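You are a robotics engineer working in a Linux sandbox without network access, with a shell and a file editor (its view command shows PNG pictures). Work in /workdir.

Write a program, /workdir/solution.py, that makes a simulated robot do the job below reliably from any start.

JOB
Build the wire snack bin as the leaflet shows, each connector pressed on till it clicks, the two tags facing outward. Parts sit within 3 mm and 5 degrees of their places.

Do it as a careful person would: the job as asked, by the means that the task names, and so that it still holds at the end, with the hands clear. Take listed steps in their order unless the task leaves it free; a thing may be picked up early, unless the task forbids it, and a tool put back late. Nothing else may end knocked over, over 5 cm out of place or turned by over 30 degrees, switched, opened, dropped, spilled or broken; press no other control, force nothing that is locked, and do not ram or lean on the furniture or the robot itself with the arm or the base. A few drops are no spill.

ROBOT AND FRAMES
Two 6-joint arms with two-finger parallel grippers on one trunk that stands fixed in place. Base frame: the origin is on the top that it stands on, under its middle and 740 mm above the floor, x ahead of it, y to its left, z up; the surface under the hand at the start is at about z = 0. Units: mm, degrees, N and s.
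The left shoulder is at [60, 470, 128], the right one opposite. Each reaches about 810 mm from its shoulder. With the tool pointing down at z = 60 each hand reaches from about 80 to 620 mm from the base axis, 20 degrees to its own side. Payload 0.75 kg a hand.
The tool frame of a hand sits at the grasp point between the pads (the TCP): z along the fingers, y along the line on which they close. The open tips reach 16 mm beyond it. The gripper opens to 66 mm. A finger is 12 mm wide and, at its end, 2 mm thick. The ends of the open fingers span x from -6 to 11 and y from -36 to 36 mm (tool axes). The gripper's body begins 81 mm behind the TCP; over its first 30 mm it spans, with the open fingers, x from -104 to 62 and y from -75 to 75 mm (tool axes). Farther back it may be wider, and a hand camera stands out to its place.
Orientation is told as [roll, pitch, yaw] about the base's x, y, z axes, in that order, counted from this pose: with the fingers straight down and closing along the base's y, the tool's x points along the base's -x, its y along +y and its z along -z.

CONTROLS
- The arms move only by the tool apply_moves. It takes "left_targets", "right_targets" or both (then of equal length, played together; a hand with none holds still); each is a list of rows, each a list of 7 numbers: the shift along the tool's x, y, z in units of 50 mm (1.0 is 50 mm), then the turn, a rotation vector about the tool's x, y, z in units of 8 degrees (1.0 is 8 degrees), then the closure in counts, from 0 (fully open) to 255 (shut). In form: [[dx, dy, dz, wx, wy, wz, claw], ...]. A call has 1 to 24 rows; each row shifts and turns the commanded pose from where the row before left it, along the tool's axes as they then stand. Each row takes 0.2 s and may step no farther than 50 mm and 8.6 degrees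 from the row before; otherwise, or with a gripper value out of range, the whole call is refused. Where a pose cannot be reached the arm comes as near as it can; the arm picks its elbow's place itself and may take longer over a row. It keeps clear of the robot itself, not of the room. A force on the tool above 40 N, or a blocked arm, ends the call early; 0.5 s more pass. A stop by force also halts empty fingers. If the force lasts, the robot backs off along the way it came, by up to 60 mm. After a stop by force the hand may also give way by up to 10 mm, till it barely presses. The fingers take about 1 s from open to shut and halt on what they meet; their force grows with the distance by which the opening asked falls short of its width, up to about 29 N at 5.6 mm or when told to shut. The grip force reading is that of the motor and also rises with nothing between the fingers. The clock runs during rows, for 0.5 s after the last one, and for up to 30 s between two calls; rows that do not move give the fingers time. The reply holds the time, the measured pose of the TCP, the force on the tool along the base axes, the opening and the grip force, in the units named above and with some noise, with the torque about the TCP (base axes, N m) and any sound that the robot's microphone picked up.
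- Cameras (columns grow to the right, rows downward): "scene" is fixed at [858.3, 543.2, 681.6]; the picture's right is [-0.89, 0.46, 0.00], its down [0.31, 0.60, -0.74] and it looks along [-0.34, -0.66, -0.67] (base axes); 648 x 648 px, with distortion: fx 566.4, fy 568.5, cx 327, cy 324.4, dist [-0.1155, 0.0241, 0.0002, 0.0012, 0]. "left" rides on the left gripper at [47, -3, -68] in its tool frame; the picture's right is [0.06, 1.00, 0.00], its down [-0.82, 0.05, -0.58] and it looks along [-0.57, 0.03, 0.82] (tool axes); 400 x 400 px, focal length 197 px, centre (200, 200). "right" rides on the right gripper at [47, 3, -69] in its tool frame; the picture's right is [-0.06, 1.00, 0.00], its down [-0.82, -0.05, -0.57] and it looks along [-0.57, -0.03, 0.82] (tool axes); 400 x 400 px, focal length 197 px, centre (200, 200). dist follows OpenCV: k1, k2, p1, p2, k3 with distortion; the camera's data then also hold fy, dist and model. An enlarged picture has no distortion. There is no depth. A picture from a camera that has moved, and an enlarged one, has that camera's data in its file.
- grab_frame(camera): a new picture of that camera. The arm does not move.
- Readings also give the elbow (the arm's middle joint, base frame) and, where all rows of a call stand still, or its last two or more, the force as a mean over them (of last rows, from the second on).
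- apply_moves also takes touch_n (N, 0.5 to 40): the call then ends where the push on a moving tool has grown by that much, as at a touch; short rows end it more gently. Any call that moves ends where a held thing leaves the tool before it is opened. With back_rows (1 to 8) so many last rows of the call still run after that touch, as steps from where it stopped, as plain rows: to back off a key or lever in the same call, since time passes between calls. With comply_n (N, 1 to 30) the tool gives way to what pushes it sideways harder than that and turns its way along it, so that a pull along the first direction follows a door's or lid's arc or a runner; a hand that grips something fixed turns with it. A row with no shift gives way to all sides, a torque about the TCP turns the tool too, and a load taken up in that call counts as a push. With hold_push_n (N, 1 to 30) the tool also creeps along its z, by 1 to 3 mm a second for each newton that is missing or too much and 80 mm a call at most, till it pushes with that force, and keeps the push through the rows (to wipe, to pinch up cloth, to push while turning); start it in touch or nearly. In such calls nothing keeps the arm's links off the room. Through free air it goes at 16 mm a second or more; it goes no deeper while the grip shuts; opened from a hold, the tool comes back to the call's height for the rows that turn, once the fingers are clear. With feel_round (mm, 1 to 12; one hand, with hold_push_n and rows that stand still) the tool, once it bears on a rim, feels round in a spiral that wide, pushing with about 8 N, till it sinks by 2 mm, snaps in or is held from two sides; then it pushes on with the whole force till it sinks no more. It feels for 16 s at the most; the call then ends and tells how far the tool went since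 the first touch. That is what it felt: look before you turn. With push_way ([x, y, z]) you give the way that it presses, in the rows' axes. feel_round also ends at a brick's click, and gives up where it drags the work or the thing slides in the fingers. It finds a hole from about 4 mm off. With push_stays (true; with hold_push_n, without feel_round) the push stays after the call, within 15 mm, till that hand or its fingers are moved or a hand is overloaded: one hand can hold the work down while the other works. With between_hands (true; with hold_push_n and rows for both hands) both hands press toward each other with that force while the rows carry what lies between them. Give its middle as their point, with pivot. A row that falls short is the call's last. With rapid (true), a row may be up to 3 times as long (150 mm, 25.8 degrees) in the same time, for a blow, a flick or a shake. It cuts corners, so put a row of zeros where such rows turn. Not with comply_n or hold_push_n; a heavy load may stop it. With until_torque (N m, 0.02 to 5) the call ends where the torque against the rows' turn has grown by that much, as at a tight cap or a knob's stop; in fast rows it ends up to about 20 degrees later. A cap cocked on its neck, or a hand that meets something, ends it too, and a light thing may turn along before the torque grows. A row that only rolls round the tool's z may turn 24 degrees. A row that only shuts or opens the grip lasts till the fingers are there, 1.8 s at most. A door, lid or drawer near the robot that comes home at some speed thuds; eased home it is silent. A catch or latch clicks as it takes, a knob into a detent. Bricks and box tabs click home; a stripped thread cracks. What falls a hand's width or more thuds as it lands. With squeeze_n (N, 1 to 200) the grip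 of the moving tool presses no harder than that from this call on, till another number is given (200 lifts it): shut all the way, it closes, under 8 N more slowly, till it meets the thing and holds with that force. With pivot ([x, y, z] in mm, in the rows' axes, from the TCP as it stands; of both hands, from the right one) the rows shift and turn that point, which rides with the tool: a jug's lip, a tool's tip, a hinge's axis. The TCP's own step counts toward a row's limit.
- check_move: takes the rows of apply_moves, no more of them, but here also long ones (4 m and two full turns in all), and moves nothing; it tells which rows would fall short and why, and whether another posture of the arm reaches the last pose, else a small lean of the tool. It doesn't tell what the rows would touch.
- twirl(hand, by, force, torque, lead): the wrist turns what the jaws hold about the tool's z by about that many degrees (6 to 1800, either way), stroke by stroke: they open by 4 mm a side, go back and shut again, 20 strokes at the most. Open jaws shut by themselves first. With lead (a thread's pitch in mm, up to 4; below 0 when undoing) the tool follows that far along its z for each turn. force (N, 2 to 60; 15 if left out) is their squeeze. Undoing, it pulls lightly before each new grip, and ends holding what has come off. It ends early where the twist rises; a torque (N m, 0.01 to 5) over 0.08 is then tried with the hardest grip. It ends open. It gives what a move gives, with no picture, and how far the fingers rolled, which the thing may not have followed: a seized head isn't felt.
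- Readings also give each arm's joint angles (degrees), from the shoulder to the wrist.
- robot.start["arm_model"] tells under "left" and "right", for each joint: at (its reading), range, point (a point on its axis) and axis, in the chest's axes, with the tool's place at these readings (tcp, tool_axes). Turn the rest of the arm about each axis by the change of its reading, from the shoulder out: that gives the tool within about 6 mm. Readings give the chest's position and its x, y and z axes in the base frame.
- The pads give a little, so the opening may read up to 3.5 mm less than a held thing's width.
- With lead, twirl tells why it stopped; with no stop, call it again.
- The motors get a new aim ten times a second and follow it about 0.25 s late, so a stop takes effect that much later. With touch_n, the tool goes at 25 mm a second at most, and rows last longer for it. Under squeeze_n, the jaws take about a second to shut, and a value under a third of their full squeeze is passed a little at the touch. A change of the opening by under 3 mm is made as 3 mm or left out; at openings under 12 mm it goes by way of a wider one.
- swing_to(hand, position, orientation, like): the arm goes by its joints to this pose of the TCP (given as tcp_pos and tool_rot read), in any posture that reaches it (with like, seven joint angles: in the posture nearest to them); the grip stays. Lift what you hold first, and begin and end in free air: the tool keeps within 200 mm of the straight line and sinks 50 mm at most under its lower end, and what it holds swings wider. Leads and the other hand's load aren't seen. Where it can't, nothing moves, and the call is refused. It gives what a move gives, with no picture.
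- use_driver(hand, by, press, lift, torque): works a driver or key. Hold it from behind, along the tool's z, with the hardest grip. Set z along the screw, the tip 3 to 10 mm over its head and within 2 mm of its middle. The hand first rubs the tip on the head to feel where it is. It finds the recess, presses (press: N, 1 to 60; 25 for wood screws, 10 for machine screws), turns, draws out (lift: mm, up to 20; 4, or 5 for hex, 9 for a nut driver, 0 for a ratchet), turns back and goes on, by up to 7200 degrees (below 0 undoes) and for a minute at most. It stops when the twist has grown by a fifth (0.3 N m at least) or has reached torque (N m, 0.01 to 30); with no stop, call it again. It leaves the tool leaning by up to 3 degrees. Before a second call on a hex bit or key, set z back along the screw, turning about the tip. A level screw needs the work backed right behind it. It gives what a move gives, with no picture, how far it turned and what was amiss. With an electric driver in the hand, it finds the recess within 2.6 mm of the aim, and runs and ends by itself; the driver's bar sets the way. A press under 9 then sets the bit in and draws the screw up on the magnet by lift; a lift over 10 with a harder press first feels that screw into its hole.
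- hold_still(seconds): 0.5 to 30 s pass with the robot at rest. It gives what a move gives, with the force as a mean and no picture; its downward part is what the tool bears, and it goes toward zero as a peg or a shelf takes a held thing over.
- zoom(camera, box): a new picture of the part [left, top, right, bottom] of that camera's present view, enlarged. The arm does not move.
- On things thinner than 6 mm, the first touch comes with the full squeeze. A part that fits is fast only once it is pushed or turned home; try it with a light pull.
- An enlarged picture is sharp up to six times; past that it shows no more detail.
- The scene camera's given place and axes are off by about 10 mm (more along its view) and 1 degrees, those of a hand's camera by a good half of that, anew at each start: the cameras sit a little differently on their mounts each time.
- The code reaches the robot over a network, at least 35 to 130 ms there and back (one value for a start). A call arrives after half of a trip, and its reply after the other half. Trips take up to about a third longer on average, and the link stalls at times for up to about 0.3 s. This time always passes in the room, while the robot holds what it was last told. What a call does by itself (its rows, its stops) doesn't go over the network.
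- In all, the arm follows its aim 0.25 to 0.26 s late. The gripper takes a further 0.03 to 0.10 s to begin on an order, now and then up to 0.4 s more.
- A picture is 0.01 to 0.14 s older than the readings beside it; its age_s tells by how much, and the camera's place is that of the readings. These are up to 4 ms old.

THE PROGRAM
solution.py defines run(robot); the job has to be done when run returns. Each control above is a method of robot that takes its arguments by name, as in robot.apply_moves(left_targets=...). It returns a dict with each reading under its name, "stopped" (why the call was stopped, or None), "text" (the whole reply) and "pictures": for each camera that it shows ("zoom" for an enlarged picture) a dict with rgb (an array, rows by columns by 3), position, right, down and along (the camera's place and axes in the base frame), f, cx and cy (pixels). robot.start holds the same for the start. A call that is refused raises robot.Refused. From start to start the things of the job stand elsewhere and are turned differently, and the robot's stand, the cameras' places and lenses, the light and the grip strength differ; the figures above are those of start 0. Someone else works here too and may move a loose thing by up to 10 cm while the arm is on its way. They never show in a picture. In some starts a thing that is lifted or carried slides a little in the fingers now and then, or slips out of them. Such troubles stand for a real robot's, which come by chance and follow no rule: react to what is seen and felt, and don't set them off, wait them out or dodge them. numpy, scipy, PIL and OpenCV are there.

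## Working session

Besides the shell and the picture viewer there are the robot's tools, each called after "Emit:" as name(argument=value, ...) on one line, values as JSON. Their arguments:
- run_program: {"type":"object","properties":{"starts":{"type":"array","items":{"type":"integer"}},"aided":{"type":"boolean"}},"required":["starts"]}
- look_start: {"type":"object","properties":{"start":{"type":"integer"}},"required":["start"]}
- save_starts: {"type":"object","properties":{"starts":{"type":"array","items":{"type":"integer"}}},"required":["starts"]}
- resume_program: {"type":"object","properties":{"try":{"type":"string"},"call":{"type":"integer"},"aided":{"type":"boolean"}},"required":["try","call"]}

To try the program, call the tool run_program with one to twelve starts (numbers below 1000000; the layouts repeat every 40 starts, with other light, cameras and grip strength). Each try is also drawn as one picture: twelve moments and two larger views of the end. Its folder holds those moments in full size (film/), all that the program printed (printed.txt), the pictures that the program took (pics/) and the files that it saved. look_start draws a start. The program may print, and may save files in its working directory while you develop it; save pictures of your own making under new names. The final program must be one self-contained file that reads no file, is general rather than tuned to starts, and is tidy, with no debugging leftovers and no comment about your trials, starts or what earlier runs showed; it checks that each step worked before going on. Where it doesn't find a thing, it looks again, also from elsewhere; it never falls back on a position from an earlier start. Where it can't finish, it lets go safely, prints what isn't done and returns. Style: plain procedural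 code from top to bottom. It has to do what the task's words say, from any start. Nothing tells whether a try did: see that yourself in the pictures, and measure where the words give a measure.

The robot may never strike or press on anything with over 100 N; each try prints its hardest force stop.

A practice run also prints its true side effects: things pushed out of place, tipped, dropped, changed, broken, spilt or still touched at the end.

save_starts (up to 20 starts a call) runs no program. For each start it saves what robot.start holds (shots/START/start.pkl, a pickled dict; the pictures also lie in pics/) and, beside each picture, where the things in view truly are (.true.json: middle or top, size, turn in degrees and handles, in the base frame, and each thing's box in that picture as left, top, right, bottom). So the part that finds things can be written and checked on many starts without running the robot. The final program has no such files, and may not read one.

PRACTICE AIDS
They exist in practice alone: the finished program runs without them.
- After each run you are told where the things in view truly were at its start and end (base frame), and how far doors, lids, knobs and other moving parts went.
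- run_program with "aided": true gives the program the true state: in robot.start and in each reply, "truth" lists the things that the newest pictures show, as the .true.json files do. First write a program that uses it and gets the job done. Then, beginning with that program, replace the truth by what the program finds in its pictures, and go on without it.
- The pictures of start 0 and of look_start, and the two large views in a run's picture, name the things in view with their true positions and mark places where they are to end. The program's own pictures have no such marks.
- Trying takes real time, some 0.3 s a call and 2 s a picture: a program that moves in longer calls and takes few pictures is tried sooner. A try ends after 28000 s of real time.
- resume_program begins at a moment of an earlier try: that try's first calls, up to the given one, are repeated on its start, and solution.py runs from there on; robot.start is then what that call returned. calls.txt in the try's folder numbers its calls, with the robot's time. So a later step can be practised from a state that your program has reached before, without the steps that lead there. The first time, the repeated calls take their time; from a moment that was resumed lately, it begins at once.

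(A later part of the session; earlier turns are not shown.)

```bash
cd /workdir && sed -n 405,940p tmp/fin.py
```

```text
    return gap.reshape(balls.shape[:-1])

# ------------------------------------------------------------------ moving the arms
# arm.q holds the true joint angles (reading plus calibrated offset), arm.aim the angles commanded.

STIFFNESS = np.radians([130.0, 250.0, 230.0, 70.0, 70.0, 70.0])  # N m for a degree
FULL_OPENING = 66.0


class Setback(Exception):
    """A step did not work; the text says what was amiss."""


def read_pose(reply, side):
    turned = Rotation.from_euler("xyz", reply[side + "_tool_rot"], degrees=True)
    return pose(turned.as_matrix() @ TOOL_DOWN, reply[side + "_tcp_pos"])


def camera_pose(picture):
    u, _, vt = np.linalg.svd(np.array([picture["right"], picture["down"], picture["along"]], float).T)
    return pose(u @ vt, picture["position"])


def new_arm(start, side):
    tool = read_pose(start, side)
    mount = inverse(tool) @ camera_pose(start["pictures"][side])
    read = joints_for(side, tool, np.delete(start[side + "_joint angles"], 2))
    return SimpleNamespace(side=side, offset=np.zeros(6), q=read, tool=tool, aim=read, slack=np.zeros(6),
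                           told_mount=mount, mount=mount, opening=FULL_OPENING, width=FULL_OPENING,
                           force=np.zeros(3), held=None, grip=None)


def take_in(room, reply):
    """Notes a reply's readings; what a hand holds goes with it."""
    for side, arm in room.arms.items():
        like = np.delete(reply[side + "_joint angles"], 2)
        read = joints_for(side, read_pose(reply, side), like)
        if not np.abs(read - like).max() < 3:
            read = like
        arm.q = read + arm.offset
        arm.tool = forward(side, arm.q)
        arm.width = reply[side + "_gripper_width"]
        arm.force = np.array(reply.get(side + "_mean force", reply[side + "_ft_force"]))
        if arm.held is not None:
            arm.held.pose = arm.tool @ arm.grip
    room.clicks += any(sound in reply["text"].lower() for sound in ("snap", "click"))


def give(side, q):
    """How far each joint sags under the arm's weight, and how far friction lets it lag, in degrees."""
    sag = 0.0028 * np.linalg.norm((chain(side, q)[1][3] - SHOULDER[side])[:2])
    return np.array([0, sag, 0.45, 0, 0, 0]), np.array([0.15, 0.25 + 0.5 * sag, 0.27, 0.1, 0.15, 0.12])


def aim_for(arm, q, slack):
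    sag, lag = give(arm.side, q)
    return q - arm.offset - sag + slack * lag


def strain(arm):
    """The part of the command that neither sag nor friction accounts for."""
    return arm.aim - aim_for(arm, arm.q, arm.slack)


def resync(room, arm):
    """Makes the robot's commanded pose and ours the same again, where the arm now stands."""
    arm.aim, arm.slack = aim_for(arm, arm.q, 0), np.zeros(6)
    T = forward(arm.side, arm.aim)
    angles = Rotation.from_matrix(T[:3, :3] @ TOOL_DOWN).as_euler("xyz", degrees=True)
    try:
        take_in(room, room.robot.swing_to(hand=arm.side, position=T[:3, 3].tolist(), orientation=angles.tolist(),
                                          like=np.insert(arm.aim, 2, 0).tolist()))
    except room.robot.Refused:
        arm.aim = arm.q - arm.offset


def play(room, arm, aims, rest=1):
    """Sends the command through a list of joint angles, then lets `rest` rows pass."""
    claw = float(round(255 * (1 - arm.opening / FULL_OPENING)))
    rows, before, start = [], arm.q, arm.aim
    for aim in aims:
        line = forward(arm.side, np.linspace(arm.aim, aim, 13))
        far, wide = apart(line[:-1], line[1:])
        count = math.ceil(max(12 * far.max() / 40, 12 * wide.max() / 8, np.abs(aim - arm.aim).max() / 9, 0.5))
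        line = forward(arm.side, np.linspace(arm.aim, aim, count + 1))
        steps = step_of(inverse(line[:-1]) @ line[1:]) / TO_RADIANS / [50, 50, 50, 8, 8, 8]
        rows += [step + [claw] for step in steps.tolist()]
        arm.aim = aim
    rows += [[0.0] * 6 + [claw]] * rest
    for first in range(0, len(rows), 24):
        reply = room.robot.apply_moves(**{arm.side + "_targets": rows[first:first + 24]})
        take_in(room, reply)
        if reply["stopped"]:
            resync(room, arm)
            raise Setback(f"the {arm.side} arm was stopped: {reply['stopped']}")
    taken_up = (arm.aim - start) - (arm.q - before)
    arm.slack = np.clip(arm.slack + taken_up / give(arm.side, arm.q)[1], -1, 1)


def follow(room, arm, path, keep=1.0, rest=1):
    """Leads the arm through true joint angles, making up for sag and friction.
    With keep = 1 the error that is left over from the last move is made up for as well."""
    extra, slack, last, aims = keep * strain(arm), arm.slack, arm.q, []
    for q in path:
        way = q - last
        slack = slack + (np.sign(way) - slack) * np.minimum(np.abs(way) / 0.08, np.where(np.abs(way) > 1, 1, 0.75))
        aims.append(aim_for(arm, q, slack) + extra)
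        last = q
    before = arm.q
    play(room, arm, aims, rest)
    arm.slack = np.where(np.abs(arm.q - before) > 0.5, slack, arm.slack)


def line_to(arm, T):
    """Joint angles along the straight line from the tool's pose to T."""
    far, wide = apart(arm.tool, T)
    count = math.ceil(max(far / 20, wide / 6, 0.5))
    stops = [blend(arm.tool, T, (i + 1) / count) for i in range(count)]
    return [joints_for(arm.side, within_reach(arm.side, stop), arm.q) for stop in stops]


def glide(room, arm, T, rest=1):
    path = line_to(arm, T)
    follow(room, arm, path, keep=1.0 if len(path) < 3 else 0.0, rest=rest)


def miss(arm, T, point):
    """From where the tool-frame `point` is to where it would be with the tool at T."""
    return carry(T, point) - carry(arm.tool, point)


def settle(room, arm, T, way, point=(0, 0, 0), across=0.6, along=2.0, tries=7):
    """Corrects the pose till the tool-frame `point` is within `across` mm of the line through its goal."""
    for _ in range(tries):
        off = miss(arm, T, point)
        if np.linalg.norm(np.cross(off, way)) < across and abs(off @ way) < along and apart(arm.tool, T)[1] < 0.6:
            return
        glide(room, arm, T)


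def stretch(arm, since):
    """How far (base axes, mm) the command has run ahead of the tool since the strain was `since`."""
    return jacobian(arm.side, arm.q)[:3] @ np.radians(strain(arm) - since)


def ease_to(room, arm, T, way, point=(0, 0, 0), step=3.0, near=0.7, limit=9.0):
    """Goes to T along `way` in short, corrected steps, till it is there or held up; gives the mm still to go."""
    free = strain(arm)
    for _ in range(int(miss(arm, T, point) @ way / step) + 9):
        left = miss(arm, T, point) @ way
        if left < near or np.linalg.norm(stretch(arm, free)) > limit:
            break
        glide(room, arm, shift(*(-way * max(left - step, 0))) @ T)
    return miss(arm, T, point) @ way


def relax(room, arm):
    """Takes the push off whatever the tool bears on."""
    play(room, arm, [aim_for(arm, arm.q, 0)])
    arm.slack = np.zeros(6)


def push(room, arm, T, force, aside):
    """One step toward pushing down with that force, the tool turned as in T; a skating tip goes back by `aside`."""
    J = jacobian(arm.side, arm.q)
    lacking = arm.force * [0.4, 0.4, 1] - force * EZ
    lacking *= min(1.0, 5.0 / max(length(lacking), 1e-6))
    twist = np.r_[aside * (1 - 1 / max(length(aside), 1)), 0, turn_vector(T[:3, :3] @ arm.tool[:3, :3].T)]
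    change = J[:3].T @ lacking / 1000 / STIFFNESS + 0.7 * np.degrees(np.linalg.solve(J, twist))
    play(room, arm, [arm.aim + change], rest=2)


def set_fingers(room, arm, opening):
    rows = 2 + math.ceil(abs(opening - arm.width) / 13)
    arm.opening = opening
    play(room, arm, [], rest=rows)

# ------------------------------------------------------------------ pictures

WORK_MIDDLE, WORK_HALF = np.array([480.0, 30.0, 0.0]), np.array([260.0, 540.0])  # the table within reach
TURNS = 12  # directions in which lines are looked for
DARK = math.log(55 + 12)  # a wire does not show against anything darker
RESTING = (15, 15, 0.6, 0.2, 0.2, 8)  # doubt (mm, degrees) about the pose of a thing that stands on the table
IN_RACK, LOOSE = (2, 2, 1, 2, 1, 1), (8, 8, 8, 6, 6, 6)


def on_table(spots, beyond):
    return (np.abs(spots - WORK_MIDDLE)[..., :2] < WORK_HALF + beyond).all(axis=-1)


def eye_of(room, camera):
    return room.scene_pose if camera == "scene" else room.arms[camera].tool @ room.arms[camera].mount


def new_view(room, camera, picture):
    """A picture with its camera's true pose, and the robot as it stood in it."""
    rgb = cv2.GaussianBlur(picture["rgb"].astype(np.float32), (0, 0), 0.7)
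    T = eye_of(room, camera)
    robot = np.vstack([robot_balls(arm) for arm in room.arms.values()])
    robot = robot[length(robot[:, :3] - T[:3, 3]) > robot[:, 3] + 8]
    view = SimpleNamespace(camera=camera, rgb=rgb, logs=np.log(rgb + 12), gray=np.log(rgb.mean(axis=2) + 12),
                           f=picture["f"], centre=np.array([picture["cx"], picture["cy"]]) - 0.5, size=len(rgb),
                           doubt=np.array([1, 1, 1, 0.1, 0.1, 0.1]) * (2 if camera == "scene" else 1),
                           taken_at=T, pose=T, robot=robot, maps={})
    if camera not in room.white:
        room.white[camera] = table_colour(view)
    view.white = room.white[camera]
    return view


def look(room, camera, middle, half):
    """An enlarged picture of what lies within `half` mm of a point."""
    lens = room.lenses[camera]
    local = carry(inverse(eye_of(room, camera)), middle)
    slope = local[:2] / max(local[2], 1)
    size, bend = len(lens["rgb"]), 1 + lens.get("dist", [0])[0] * min(slope @ slope, 1)
    reach = round(np.clip(lens["f"] * half * (1 + slope @ slope) / length(local), size / 12 + 0.5, size / 2 - 1))
    pixel = [lens["cx"], lens["cy"]] + lens["f"] * slope * bend
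    x, y = np.clip(pixel, reach, size - reach).round().astype(int).tolist()
    reply = room.robot.zoom(camera=camera, box=[x - reach, y - reach, x + reach, y + reach])
    return new_view(room, camera, reply["pictures"]["zoom"])


def table_colour(view):
    """The colour in which this camera shows the white table."""
    pixels = np.stack(np.meshgrid(*[np.linspace(2, view.size - 3, 50)] * 2), axis=-1)
    inner = on_table(spot_at(view, pixels, 0), -0.2 * WORK_HALF)
    colours = sample(view.rgb, pixels)[inner | (inner.sum() < 50)]
    return np.median(colours[colours.min(axis=1) >= np.percentile(colours.min(axis=1), 55)], axis=0)


def project(view, points):
    """Pixels of base-frame points, and how many pixels a mm spans there."""
    local = carry(inverse(view.pose), points)
    scale = view.f / np.maximum(local[..., 2], 1.0)
    return view.centre + local[..., :2] * scale[..., None], scale


def sample(image, pixels):
    return cv2.remap(image, pixels.astype(np.float32), None, cv2.INTER_LINEAR, borderMode=cv2.BORDER_REPLICATE)


def depths(solids, eye, rays, shrink=0.0):
    """How far along each ray from the eye each solid begins; infinite where the ray misses it."""
    poses, halves, is_round = solids
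    halves = halves[:, None] - shrink
    start, ray = carry(inverse(poses), eye)[:, None], rays @ poses[:, :3, :3] + 1e-9
    near, far = (-np.sign(ray) * halves - start) / ray, (np.sign(ray) * halves - start) / ray
    start, ray = start[is_round, :, :2], ray[is_round, :, :2]
    a, b = (ray ** 2).sum(-1), (ray * start).sum(-1)
    root = np.sqrt(np.maximum(b * b - a * ((start ** 2).sum(-1) - halves[is_round, :, 0] ** 2), 0))
    near[is_round, :, :2], far[is_round, :, :2] = ((-b - root) / a)[..., None], ((-b + root) / a)[..., None]
    near = np.maximum(np.maximum(near[..., 0], near[..., 1]), np.maximum(near[..., 2], 0))
    return np.where(near + 1e-3 < np.minimum(np.minimum(far[..., 0], far[..., 1]), far[..., 2]), near, np.inf)


def free_sight(eye, rays, solids, balls):
    """How far the eye sees along each ray before a solid or a ball is in the way."""
    to_ball = balls[:, :3] - eye
    ahead = to_ball @ rays.T
    grazed = (ahead > 0) & ((to_ball ** 2).sum(-1)[:, None] - ahead ** 2 < (balls[:, 3:] + 1.5) ** 2)
    return np.minimum(depths(solids, eye, rays, 0.6).min(axis=0), np.where(grazed, ahead, np.inf).min(axis=0))


def in_sight(eye, points, solids, balls):
    return free_sight(eye, unit(points - eye), solids, balls) > length(points - eye) - 1.5


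def rays_through(view, pixels):
    local = np.concatenate([(pixels - view.centre) / view.f, np.ones(pixels.shape[:-1] + (1,))], axis=-1)
    return unit(local) @ view.pose[:3, :3].T


def spot_at(view, pixels, height):
    """Where the rays through the pixels come down to that height."""
    rays = rays_through(view, pixels)
    return view.pose[:3, 3] + rays * ((height - view.pose[2, 3]) / np.minimum(rays[..., 2], -1e-3))[..., None]


def facing(eye, marks):
    """Which marks face the eye; marks of an outline count only where they are one."""
    toward = unit(eye[..., None, :] - marks[:, AT])
    a, b = (marks[:, FACE_A] * toward).sum(-1), (marks[:, FACE_B] * toward).sum(-1)
    flat = (marks[:, FACE_A] == marks[:, FACE_B]).all(axis=1)
    edge = np.where(marks[:, OUTLINE] > 0, a * b < 0, np.maximum(a, b) > np.where(flat, 0.3, 0.05))
    return (edge | (marks[:, RADIUS] > 0)) & (np.abs((marks[:, ALONG] * toward).sum(-1)) < 0.95)


def visible(view, marks, solids):
    pixels, _ = project(view, marks[:, AT])
    eye = view.pose[:3, 3]
    shown = facing(eye, marks) & (pixels > 4).all(axis=1) & (pixels < view.size - 5).all(axis=1)
    shown &= (marks[:, AT] - eye) @ view.pose[:3, 2] > 25
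    if shown.any():
        shown[shown] = in_sight(eye, marks[shown, AT], solids, view.robot)
    return shown


def wire_picture(view, wires):
    """For each pixel that a wire covers, how many pixels a mm spans on the nearest one."""
    stops = wires[:, None, :3] + np.linspace(0, 1, 6)[:, None] * (wires[:, None, 3:6] - wires[:, None, :3])
    pieces = np.stack([stops[:, :-1], stops[:, 1:]], axis=2).reshape(-1, 2, 3)
    ends, scale = project(view, pieces)
    radii = np.repeat(wires[:, 6], 5)[:, None] * scale
    aside = unit(ends[:, 1] - ends[:, 0])[:, None, ::-1] * [1, -1] * radii[..., None]
    corners = np.concatenate([ends + aside, (ends - aside)[:, ::-1]], axis=1)
    within = ((corners.max(axis=1) > 0) & (corners.min(axis=1) < view.size)).all(axis=1)
    shown = within & (scale.max(axis=1) < view.f / 20)
    picture = np.zeros((view.size, view.size), np.float32)
    for piece in sorted(np.flatnonzero(shown), key=lambda piece: scale[piece, 0]):
        cv2.fillConvexPoly(picture, (16 * corners[piece]).astype(np.int32), float(scale[piece].mean()), shift=4)
    return picture


def lines_at(view, marks):
    """The marks in a picture: pixels, pixels for a mm, directions along, directions across (outward at an edge)."""
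    pixels, scale = project(view, marks[:, AT])
    along = unit(project(view, marks[:, AT] + marks[:, ALONG])[0] - pixels)
    across = along[:, ::-1] * [1, -1]
    outward = project(view, marks[:, AT] + marks[:, FACE_A] + marks[:, FACE_B])[0] - pixels
    return pixels, scale, along, across * np.where((across * outward).sum(1) < 0, -1, 1)[:, None]


def open_sides(view, marks, wires, reach):
    """On which sides a mark could show: no other wire is in front of it or within the reach of the search, and
    beside a wire it is light enough. An edge minds only the wires in front."""
    pixels, scale, _, across = lines_at(view, marks)
    away = (marks[:, RADIUS] * scale + 1.6)[:, None] + np.outer(0.6 * reach * scale, np.linspace(0, 1, 5))
    spots = np.round(pixels[:, None] + np.multiply.outer([-1, 1], away[..., None] * across[:, None])).reshape(-1, 5, 2)
    covered, light = (sample(image, spots).reshape(2, -1, 5).max(axis=2) for image in (wires, view.gray))
    in_front = sample(wires, np.round(pixels[None]))[0] * (view.f / scale - 14) < view.f
    open_wires = (covered == 0) & (light > DARK) & in_front
    return np.where(marks[:, RADIUS] > 0, open_wires, (covered <= 0.97 * scale).all(axis=0))


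def tint(view, word):
    """How much each pixel has the colour of that tag, in light or shade; above 0.5 it is the tag's."""
    if word not in view.maps:
        red, green, blue = np.moveaxis(np.log(view.rgb / view.white + 0.03), 2, 0)
        if word == "sweet":
            strength = np.minimum(red - green, 0.8 * (red - green) + 1.3 * (blue - green)) - 0.2
        else:
            strength = green - blue - 1.3 * np.abs(red - green) - 0.24
        view.maps[word] = np.clip(0.5 + strength / 0.24, 0, 1).astype(np.float32)
    return view.maps[word]


def measure(view, marks, sides, reach, word):
    """Looks across each mark for its wire or edge. Gives the pixels found, the directions across and which count."""
    pixels, scale, along, across = lines_at(view, marks)
    shares = np.linspace(-1, 1, 25)
    span = np.maximum(reach * scale, 1.5)[:, None]
    gap = np.maximum(np.maximum(0.2 * scale, 0.8)[:, None], span / 12)

    def rise(image, offset):
        line = pixels[:, None] + across[:, None] * (span * shares + offset)[..., None]
        beside, step = (along * np.maximum(0.6 * scale, 1)[:, None])[:, None], (across * gap)[:, None]
        return sum(sample(image, line + k * beside + step) - sample(image, line + k * beside - step)
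                   for k in (-1, 0, 1)) / 3

    if word:
        strength = np.maximum(-rise(tint(view, word), 0), 0) / 3
    else:
        half = np.maximum(marks[:, RADIUS] * scale, 1.0)[:, None]
        flanks = np.maximum([-rise(view.gray, -half), rise(view.gray, half)], 0)
        dark = np.sqrt(np.where(sides[..., None], flanks, flanks[::-1]).prod(axis=0))
        strength = np.where(marks[:, RADIUS, None] > 0, dark, length(rise(view.logs, 0)) / 1.7)
    best = np.argmax(np.sqrt(strength) * np.exp(-0.4 * shares ** 2), axis=1)
    rows, peak = np.arange(len(best)), np.clip(best, 1, len(shares) - 2)
    for _ in range(3):
        peak = np.clip(peak + np.argmax([strength[rows, peak + k] for k in (-1, 0, 1)], axis=0) - 1, 1, len(shares) - 2)
    before, top, after = (strength[rows, peak + k] for k in (-1, 0, 1))
    fraction = np.clip(0.5 * (before - after) / np.minimum(before - 2 * top + after, -1e-9), -1, 1)
    found = pixels + across * span * (shares[peak] + fraction / 12)[:, None]
    return found, across, (top > 0.045) & (top >= before) & (top >= after)


def marks_of(room, thing, apart_from=()):
    """The marks of a thing and of the grids fitted to it, in its own frame."""
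    parts = [part for part in others(room, *apart_from) if part.base is thing and part.kind == "grid"]
    return np.vstack([thing.shape.marks] + [moved_marks(inverse(thing.pose) @ part.pose, part.shape.marks)
                                            for part in parts])


def observe(room, views, things, marks, reach):
    """What each view shows of each thing's marks."""
    scene = others(room, *things) + list(things)
    solids = solids_of(scene, opaque_only=True)
    wires = np.vstack([moved_wires(thing.pose, thing.shape.wires) for thing in scene])
    sightings = []
    for v, view in enumerate(views):
        covered = wire_picture(view, wires)
        for t, thing in enumerate(things):
            placed = moved_marks(thing.pose, marks[t])
            shown = np.flatnonzero(visible(view, placed, solids))
            sides = open_sides(view, placed[shown], covered, reach) if len(shown) else np.zeros((2, 0), bool)
            shown, sides = shown[sides.any(axis=0)], sides[:, sides.any(axis=0)]
            if len(shown):
                found, across, counts = measure(view, placed[shown], sides, reach, thing.word)
                sightings.append(SimpleNamespace(view=v, thing=t, points=marks[t][shown, AT], found=found,
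                                                 across=across, counts=counts))
    return sightings


def fit(room, views, things, doubts, reaches=(4, 2, 1)):
    """Moves the things, and the cameras as far as their poses are in doubt, till the marks lie on what the
    views show. The first camera counts the most. Gives for each thing how many marks show and which share fits."""
    marks = [marks_of(room, thing, things) for thing in things]
    doubts = [*doubts, 0.2 * views[0].doubt] + [view.doubt for view in views[1:]]
    stiffness = ((np.array(doubts) * TO_RADIANS) ** -2).ravel()
    first_poses = [thing.pose for thing in things]
    steps = np.array([np.zeros(6)] * len(things) + [step_of(inverse(view.taken_at) @ view.pose) for view in views])
    for reach in reaches:
        sightings = observe(room, views, things, marks, reach)
        for _ in range(4):
            H, b = np.diag(stiffness), -stiffness * steps.ravel()
            for seen in sightings:
                view, M = views[seen.view], inverse(views[seen.view].pose) @ things[seen.thing].pose
                local = carry(M, seen.points)
                scale = view.f / local[:, 2]
                error = ((seen.found - view.centre - local[:, :2] * scale[:, None]) * seen.across).sum(1)
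                pull = np.c_[seen.across, -(seen.across * local[:, :2]).sum(1) / local[:, 2]] * scale[:, None]
                own = pull @ M[:3, :3]
                J = np.c_[own, np.cross(seen.points, own), -pull, -np.cross(local, pull)]
                weight = seen.counts / (1 + (error / np.maximum(0.45 * reach * scale, 0.6)) ** 2) ** 2
                weight /= np.maximum(0.4, 0.3 * scale) ** 2
                at = np.r_[6 * seen.thing + np.arange(6), 6 * (len(things) + seen.view) + np.arange(6)]
                H[np.ix_(at, at)] += J.T @ (J * weight[:, None])
                b[at] += J.T @ (weight * error)
                seen.fits = seen.counts & (np.abs(error) < np.maximum(0.55 * scale, 0.7))
            steps += np.linalg.solve(H, b).reshape(-1, 6)
            for t, thing in sorted(enumerate(things), key=lambda pair: pair[1].base is not None):
                move_thing(room, thing, first_poses[t] @ nudge(steps[t]))
            for view, step in zip(views, steps[len(things):]):
                view.pose = view.taken_at @ nudge(step)
    fits = [np.concatenate([[]] + [seen.fits for seen in sightings if seen.thing == t]) for t in range(len(things))]
    return [(len(each), each.sum() / max(len(each), 1)) for each in fits]


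# ------------------------------------------------------------------ searching a picture


def line_maps(view, wires, scale):
    """For each direction, how strongly a dark wire (or else an edge) runs through or near each pixel."""
    key = (wires, round(2 * math.log2(scale)))
    if key not in view.maps:
        blur = max((1.2 if wires else 0.7) * scale, 0.6)
        image = cv2.GaussianBlur(view.gray if wires else view.logs, (0, 0), blur)
        orders = ((2, 0), (1, 1), (0, 2)) if wires else ((1, 0), (0, 1))
        slopes = [cv2.Sobel(image, cv2.CV_32F, *order) for order in orders]
        power = []
        for angle in np.arange(TURNS) * math.pi / TURNS:
            x, y = -math.sin(angle), math.cos(angle)
            if wires:
                power.append((x * x * slopes[0] + 2 * x * y * slopes[1] + y * y * slopes[2]) * (blur ** 2 + 1) / 0.5)
            else:
                power.append(np.sqrt(cv2.transform((x * slopes[0] + y * slopes[1]) ** 2, np.ones((1, 3))))
                             * math.hypot(blur, 1) / 1.6)
        maps = []
        for k in range(TURNS):
            lines = np.clip(power[k] - np.abs(power[k - TURNS // 2]), 0, 1)
            lines = cv2.GaussianBlur(lines, (0, 0), max(scale, 0.7))
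            maps.append((lines - 0.7 * cv2.blur(lines, (int(20 * scale) | 1,) * 2)).astype(np.float16))
        view.maps[key] = np.pad(np.array(maps)[:, 1:-1, 1:-1], ((0, 0), (1, 1), (1, 1)))
    return view.maps[key]


def map_cells(view, points, directions):
    """Direction, row and column under which the maps list lines through the points."""
    pixels, _ = project(view, points)
    ways = np.round(bearing(project(view, points + directions)[0] - pixels) * TURNS / 180).astype(int) % TURNS
    columns, rows = np.moveaxis(np.clip(np.round(pixels), 0, view.size - 1).astype(int), -1, 0)
    return ways, rows, columns


def line_strength(view, maps, points, directions):
    return maps[map_cells(view, points, directions)].astype(np.float32)


def best_pose(room, views, thing, poses):
    """The one among nearby poses at which the thing's marks meet the most lines."""
    solids, marks = solids_of(others(room, thing), opaque_only=True), thing.shape.marks
    total = np.zeros(len(poses))
    for view in views:
        eye = view.pose[:3, 3]
        unhidden = in_sight(eye, carry(thing.pose, marks[:, AT]), solids, view.robot)
        shown = facing(carry(inverse(poses), eye), marks) & unhidden
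        maps = line_maps(view, thing.kind == "grid", project(view, thing.pose[:3, 3])[1])
        directions = marks[:, ALONG] @ np.swapaxes(poses[:, :3, :3], 1, 2)
        total += (line_strength(view, maps, carry(poses, marks[:, AT]), directions) * shown).sum(axis=1)
    return poses[np.argmax(total)]


def align(room, views, thing, reach=9.0):
    """Slides each picture till the thing's marks meet the most lines."""
    marks = moved_marks(thing.pose, marks_of(room, thing))
    x, y = every(*[np.arange(-reach, reach + 0.1, 0.75)] * 2)
    for view in views:
        shown = marks[visible(view, marks, solids_of(room.things, opaque_only=True))]
        slides, total = np.c_[x, y] @ view.pose[:3, :2].T, np.zeros(len(x))
        for wires in set(shown[:, RADIUS] > 0):
            some = shown[(shown[:, RADIUS] > 0) == wires]
            maps = line_maps(view, wires, np.median(project(view, some[:, AT])[1]))
            total += line_strength(view, maps, some[:, AT] - slides[:, None], some[:, ALONG]).sum(axis=1)
        view.pose = pose(p=slides[np.argmax((total + 1) * (1 - 0.012 * np.hypot(x, y)))]) @ view.pose


def locate(room, views, thing, doubt=RESTING):
    """Finds a thing that is a few millimetres from where it is thought to be, in the first camera's frame."""
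    align(room, views, thing)
    return fit(room, views, [thing], [doubt], (3, 2, 1.2))[0]


def sweep(view, marks, stances, middle, half, step, count, mask=None):
    """Slides the marks, in each of the given stances, over a part of the table; gives the best poses.
    With a mask, only poses count whose middle shows within it."""
    cells = np.ceil(np.array(half) / step).astype(int)
    pad = math.ceil(length(marks[:, AT]).max() / step) + 1
    x, y = (middle[i] + step * np.arange(-cells[i] - pad, cells[i] + pad + 1) for i in range(2))
    table = np.stack([*np.meshgrid(x, y, indexing="ij"), np.zeros((len(x), len(y)))], axis=-1)
    scale = project(view, np.array([middle[0], middle[1], 0]))[1]
    layers, scores, spots = {}, [], table[pad:-pad, pad:-pad]
    for stance in stances:
        placed = moved_marks(stance, marks)
        placed = placed[facing(view.pose[:3, 3] - [middle[0], middle[1], 0], placed)]
        heights = np.round(placed[:, 2] / step).astype(int)
        ways = np.round(placed[:, ALONG] * np.where(placed[:, ALONG] @ [1, 0.01, 3] < 0, -4, 4)[:, None]).astype(int)
        total = np.zeros(2 * cells + 1, np.float32)
        for (i, k), height, way, radius in zip(np.round(placed[:, :2] / step).astype(int) + pad, heights, ways,
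                                               placed[:, RADIUS]):
            key = (bool(radius > 0), height, *way)
            if key not in layers:
                layers[key] = line_strength(view, line_maps(view, key[0], scale), table + height * step * EZ, way / 4)
            total += layers[key][i:i + total.shape[0], k:k + total.shape[1]]
        if mask is not None:
            total *= sample(mask, project(view, spots + stance[:3, 3])[0])
```

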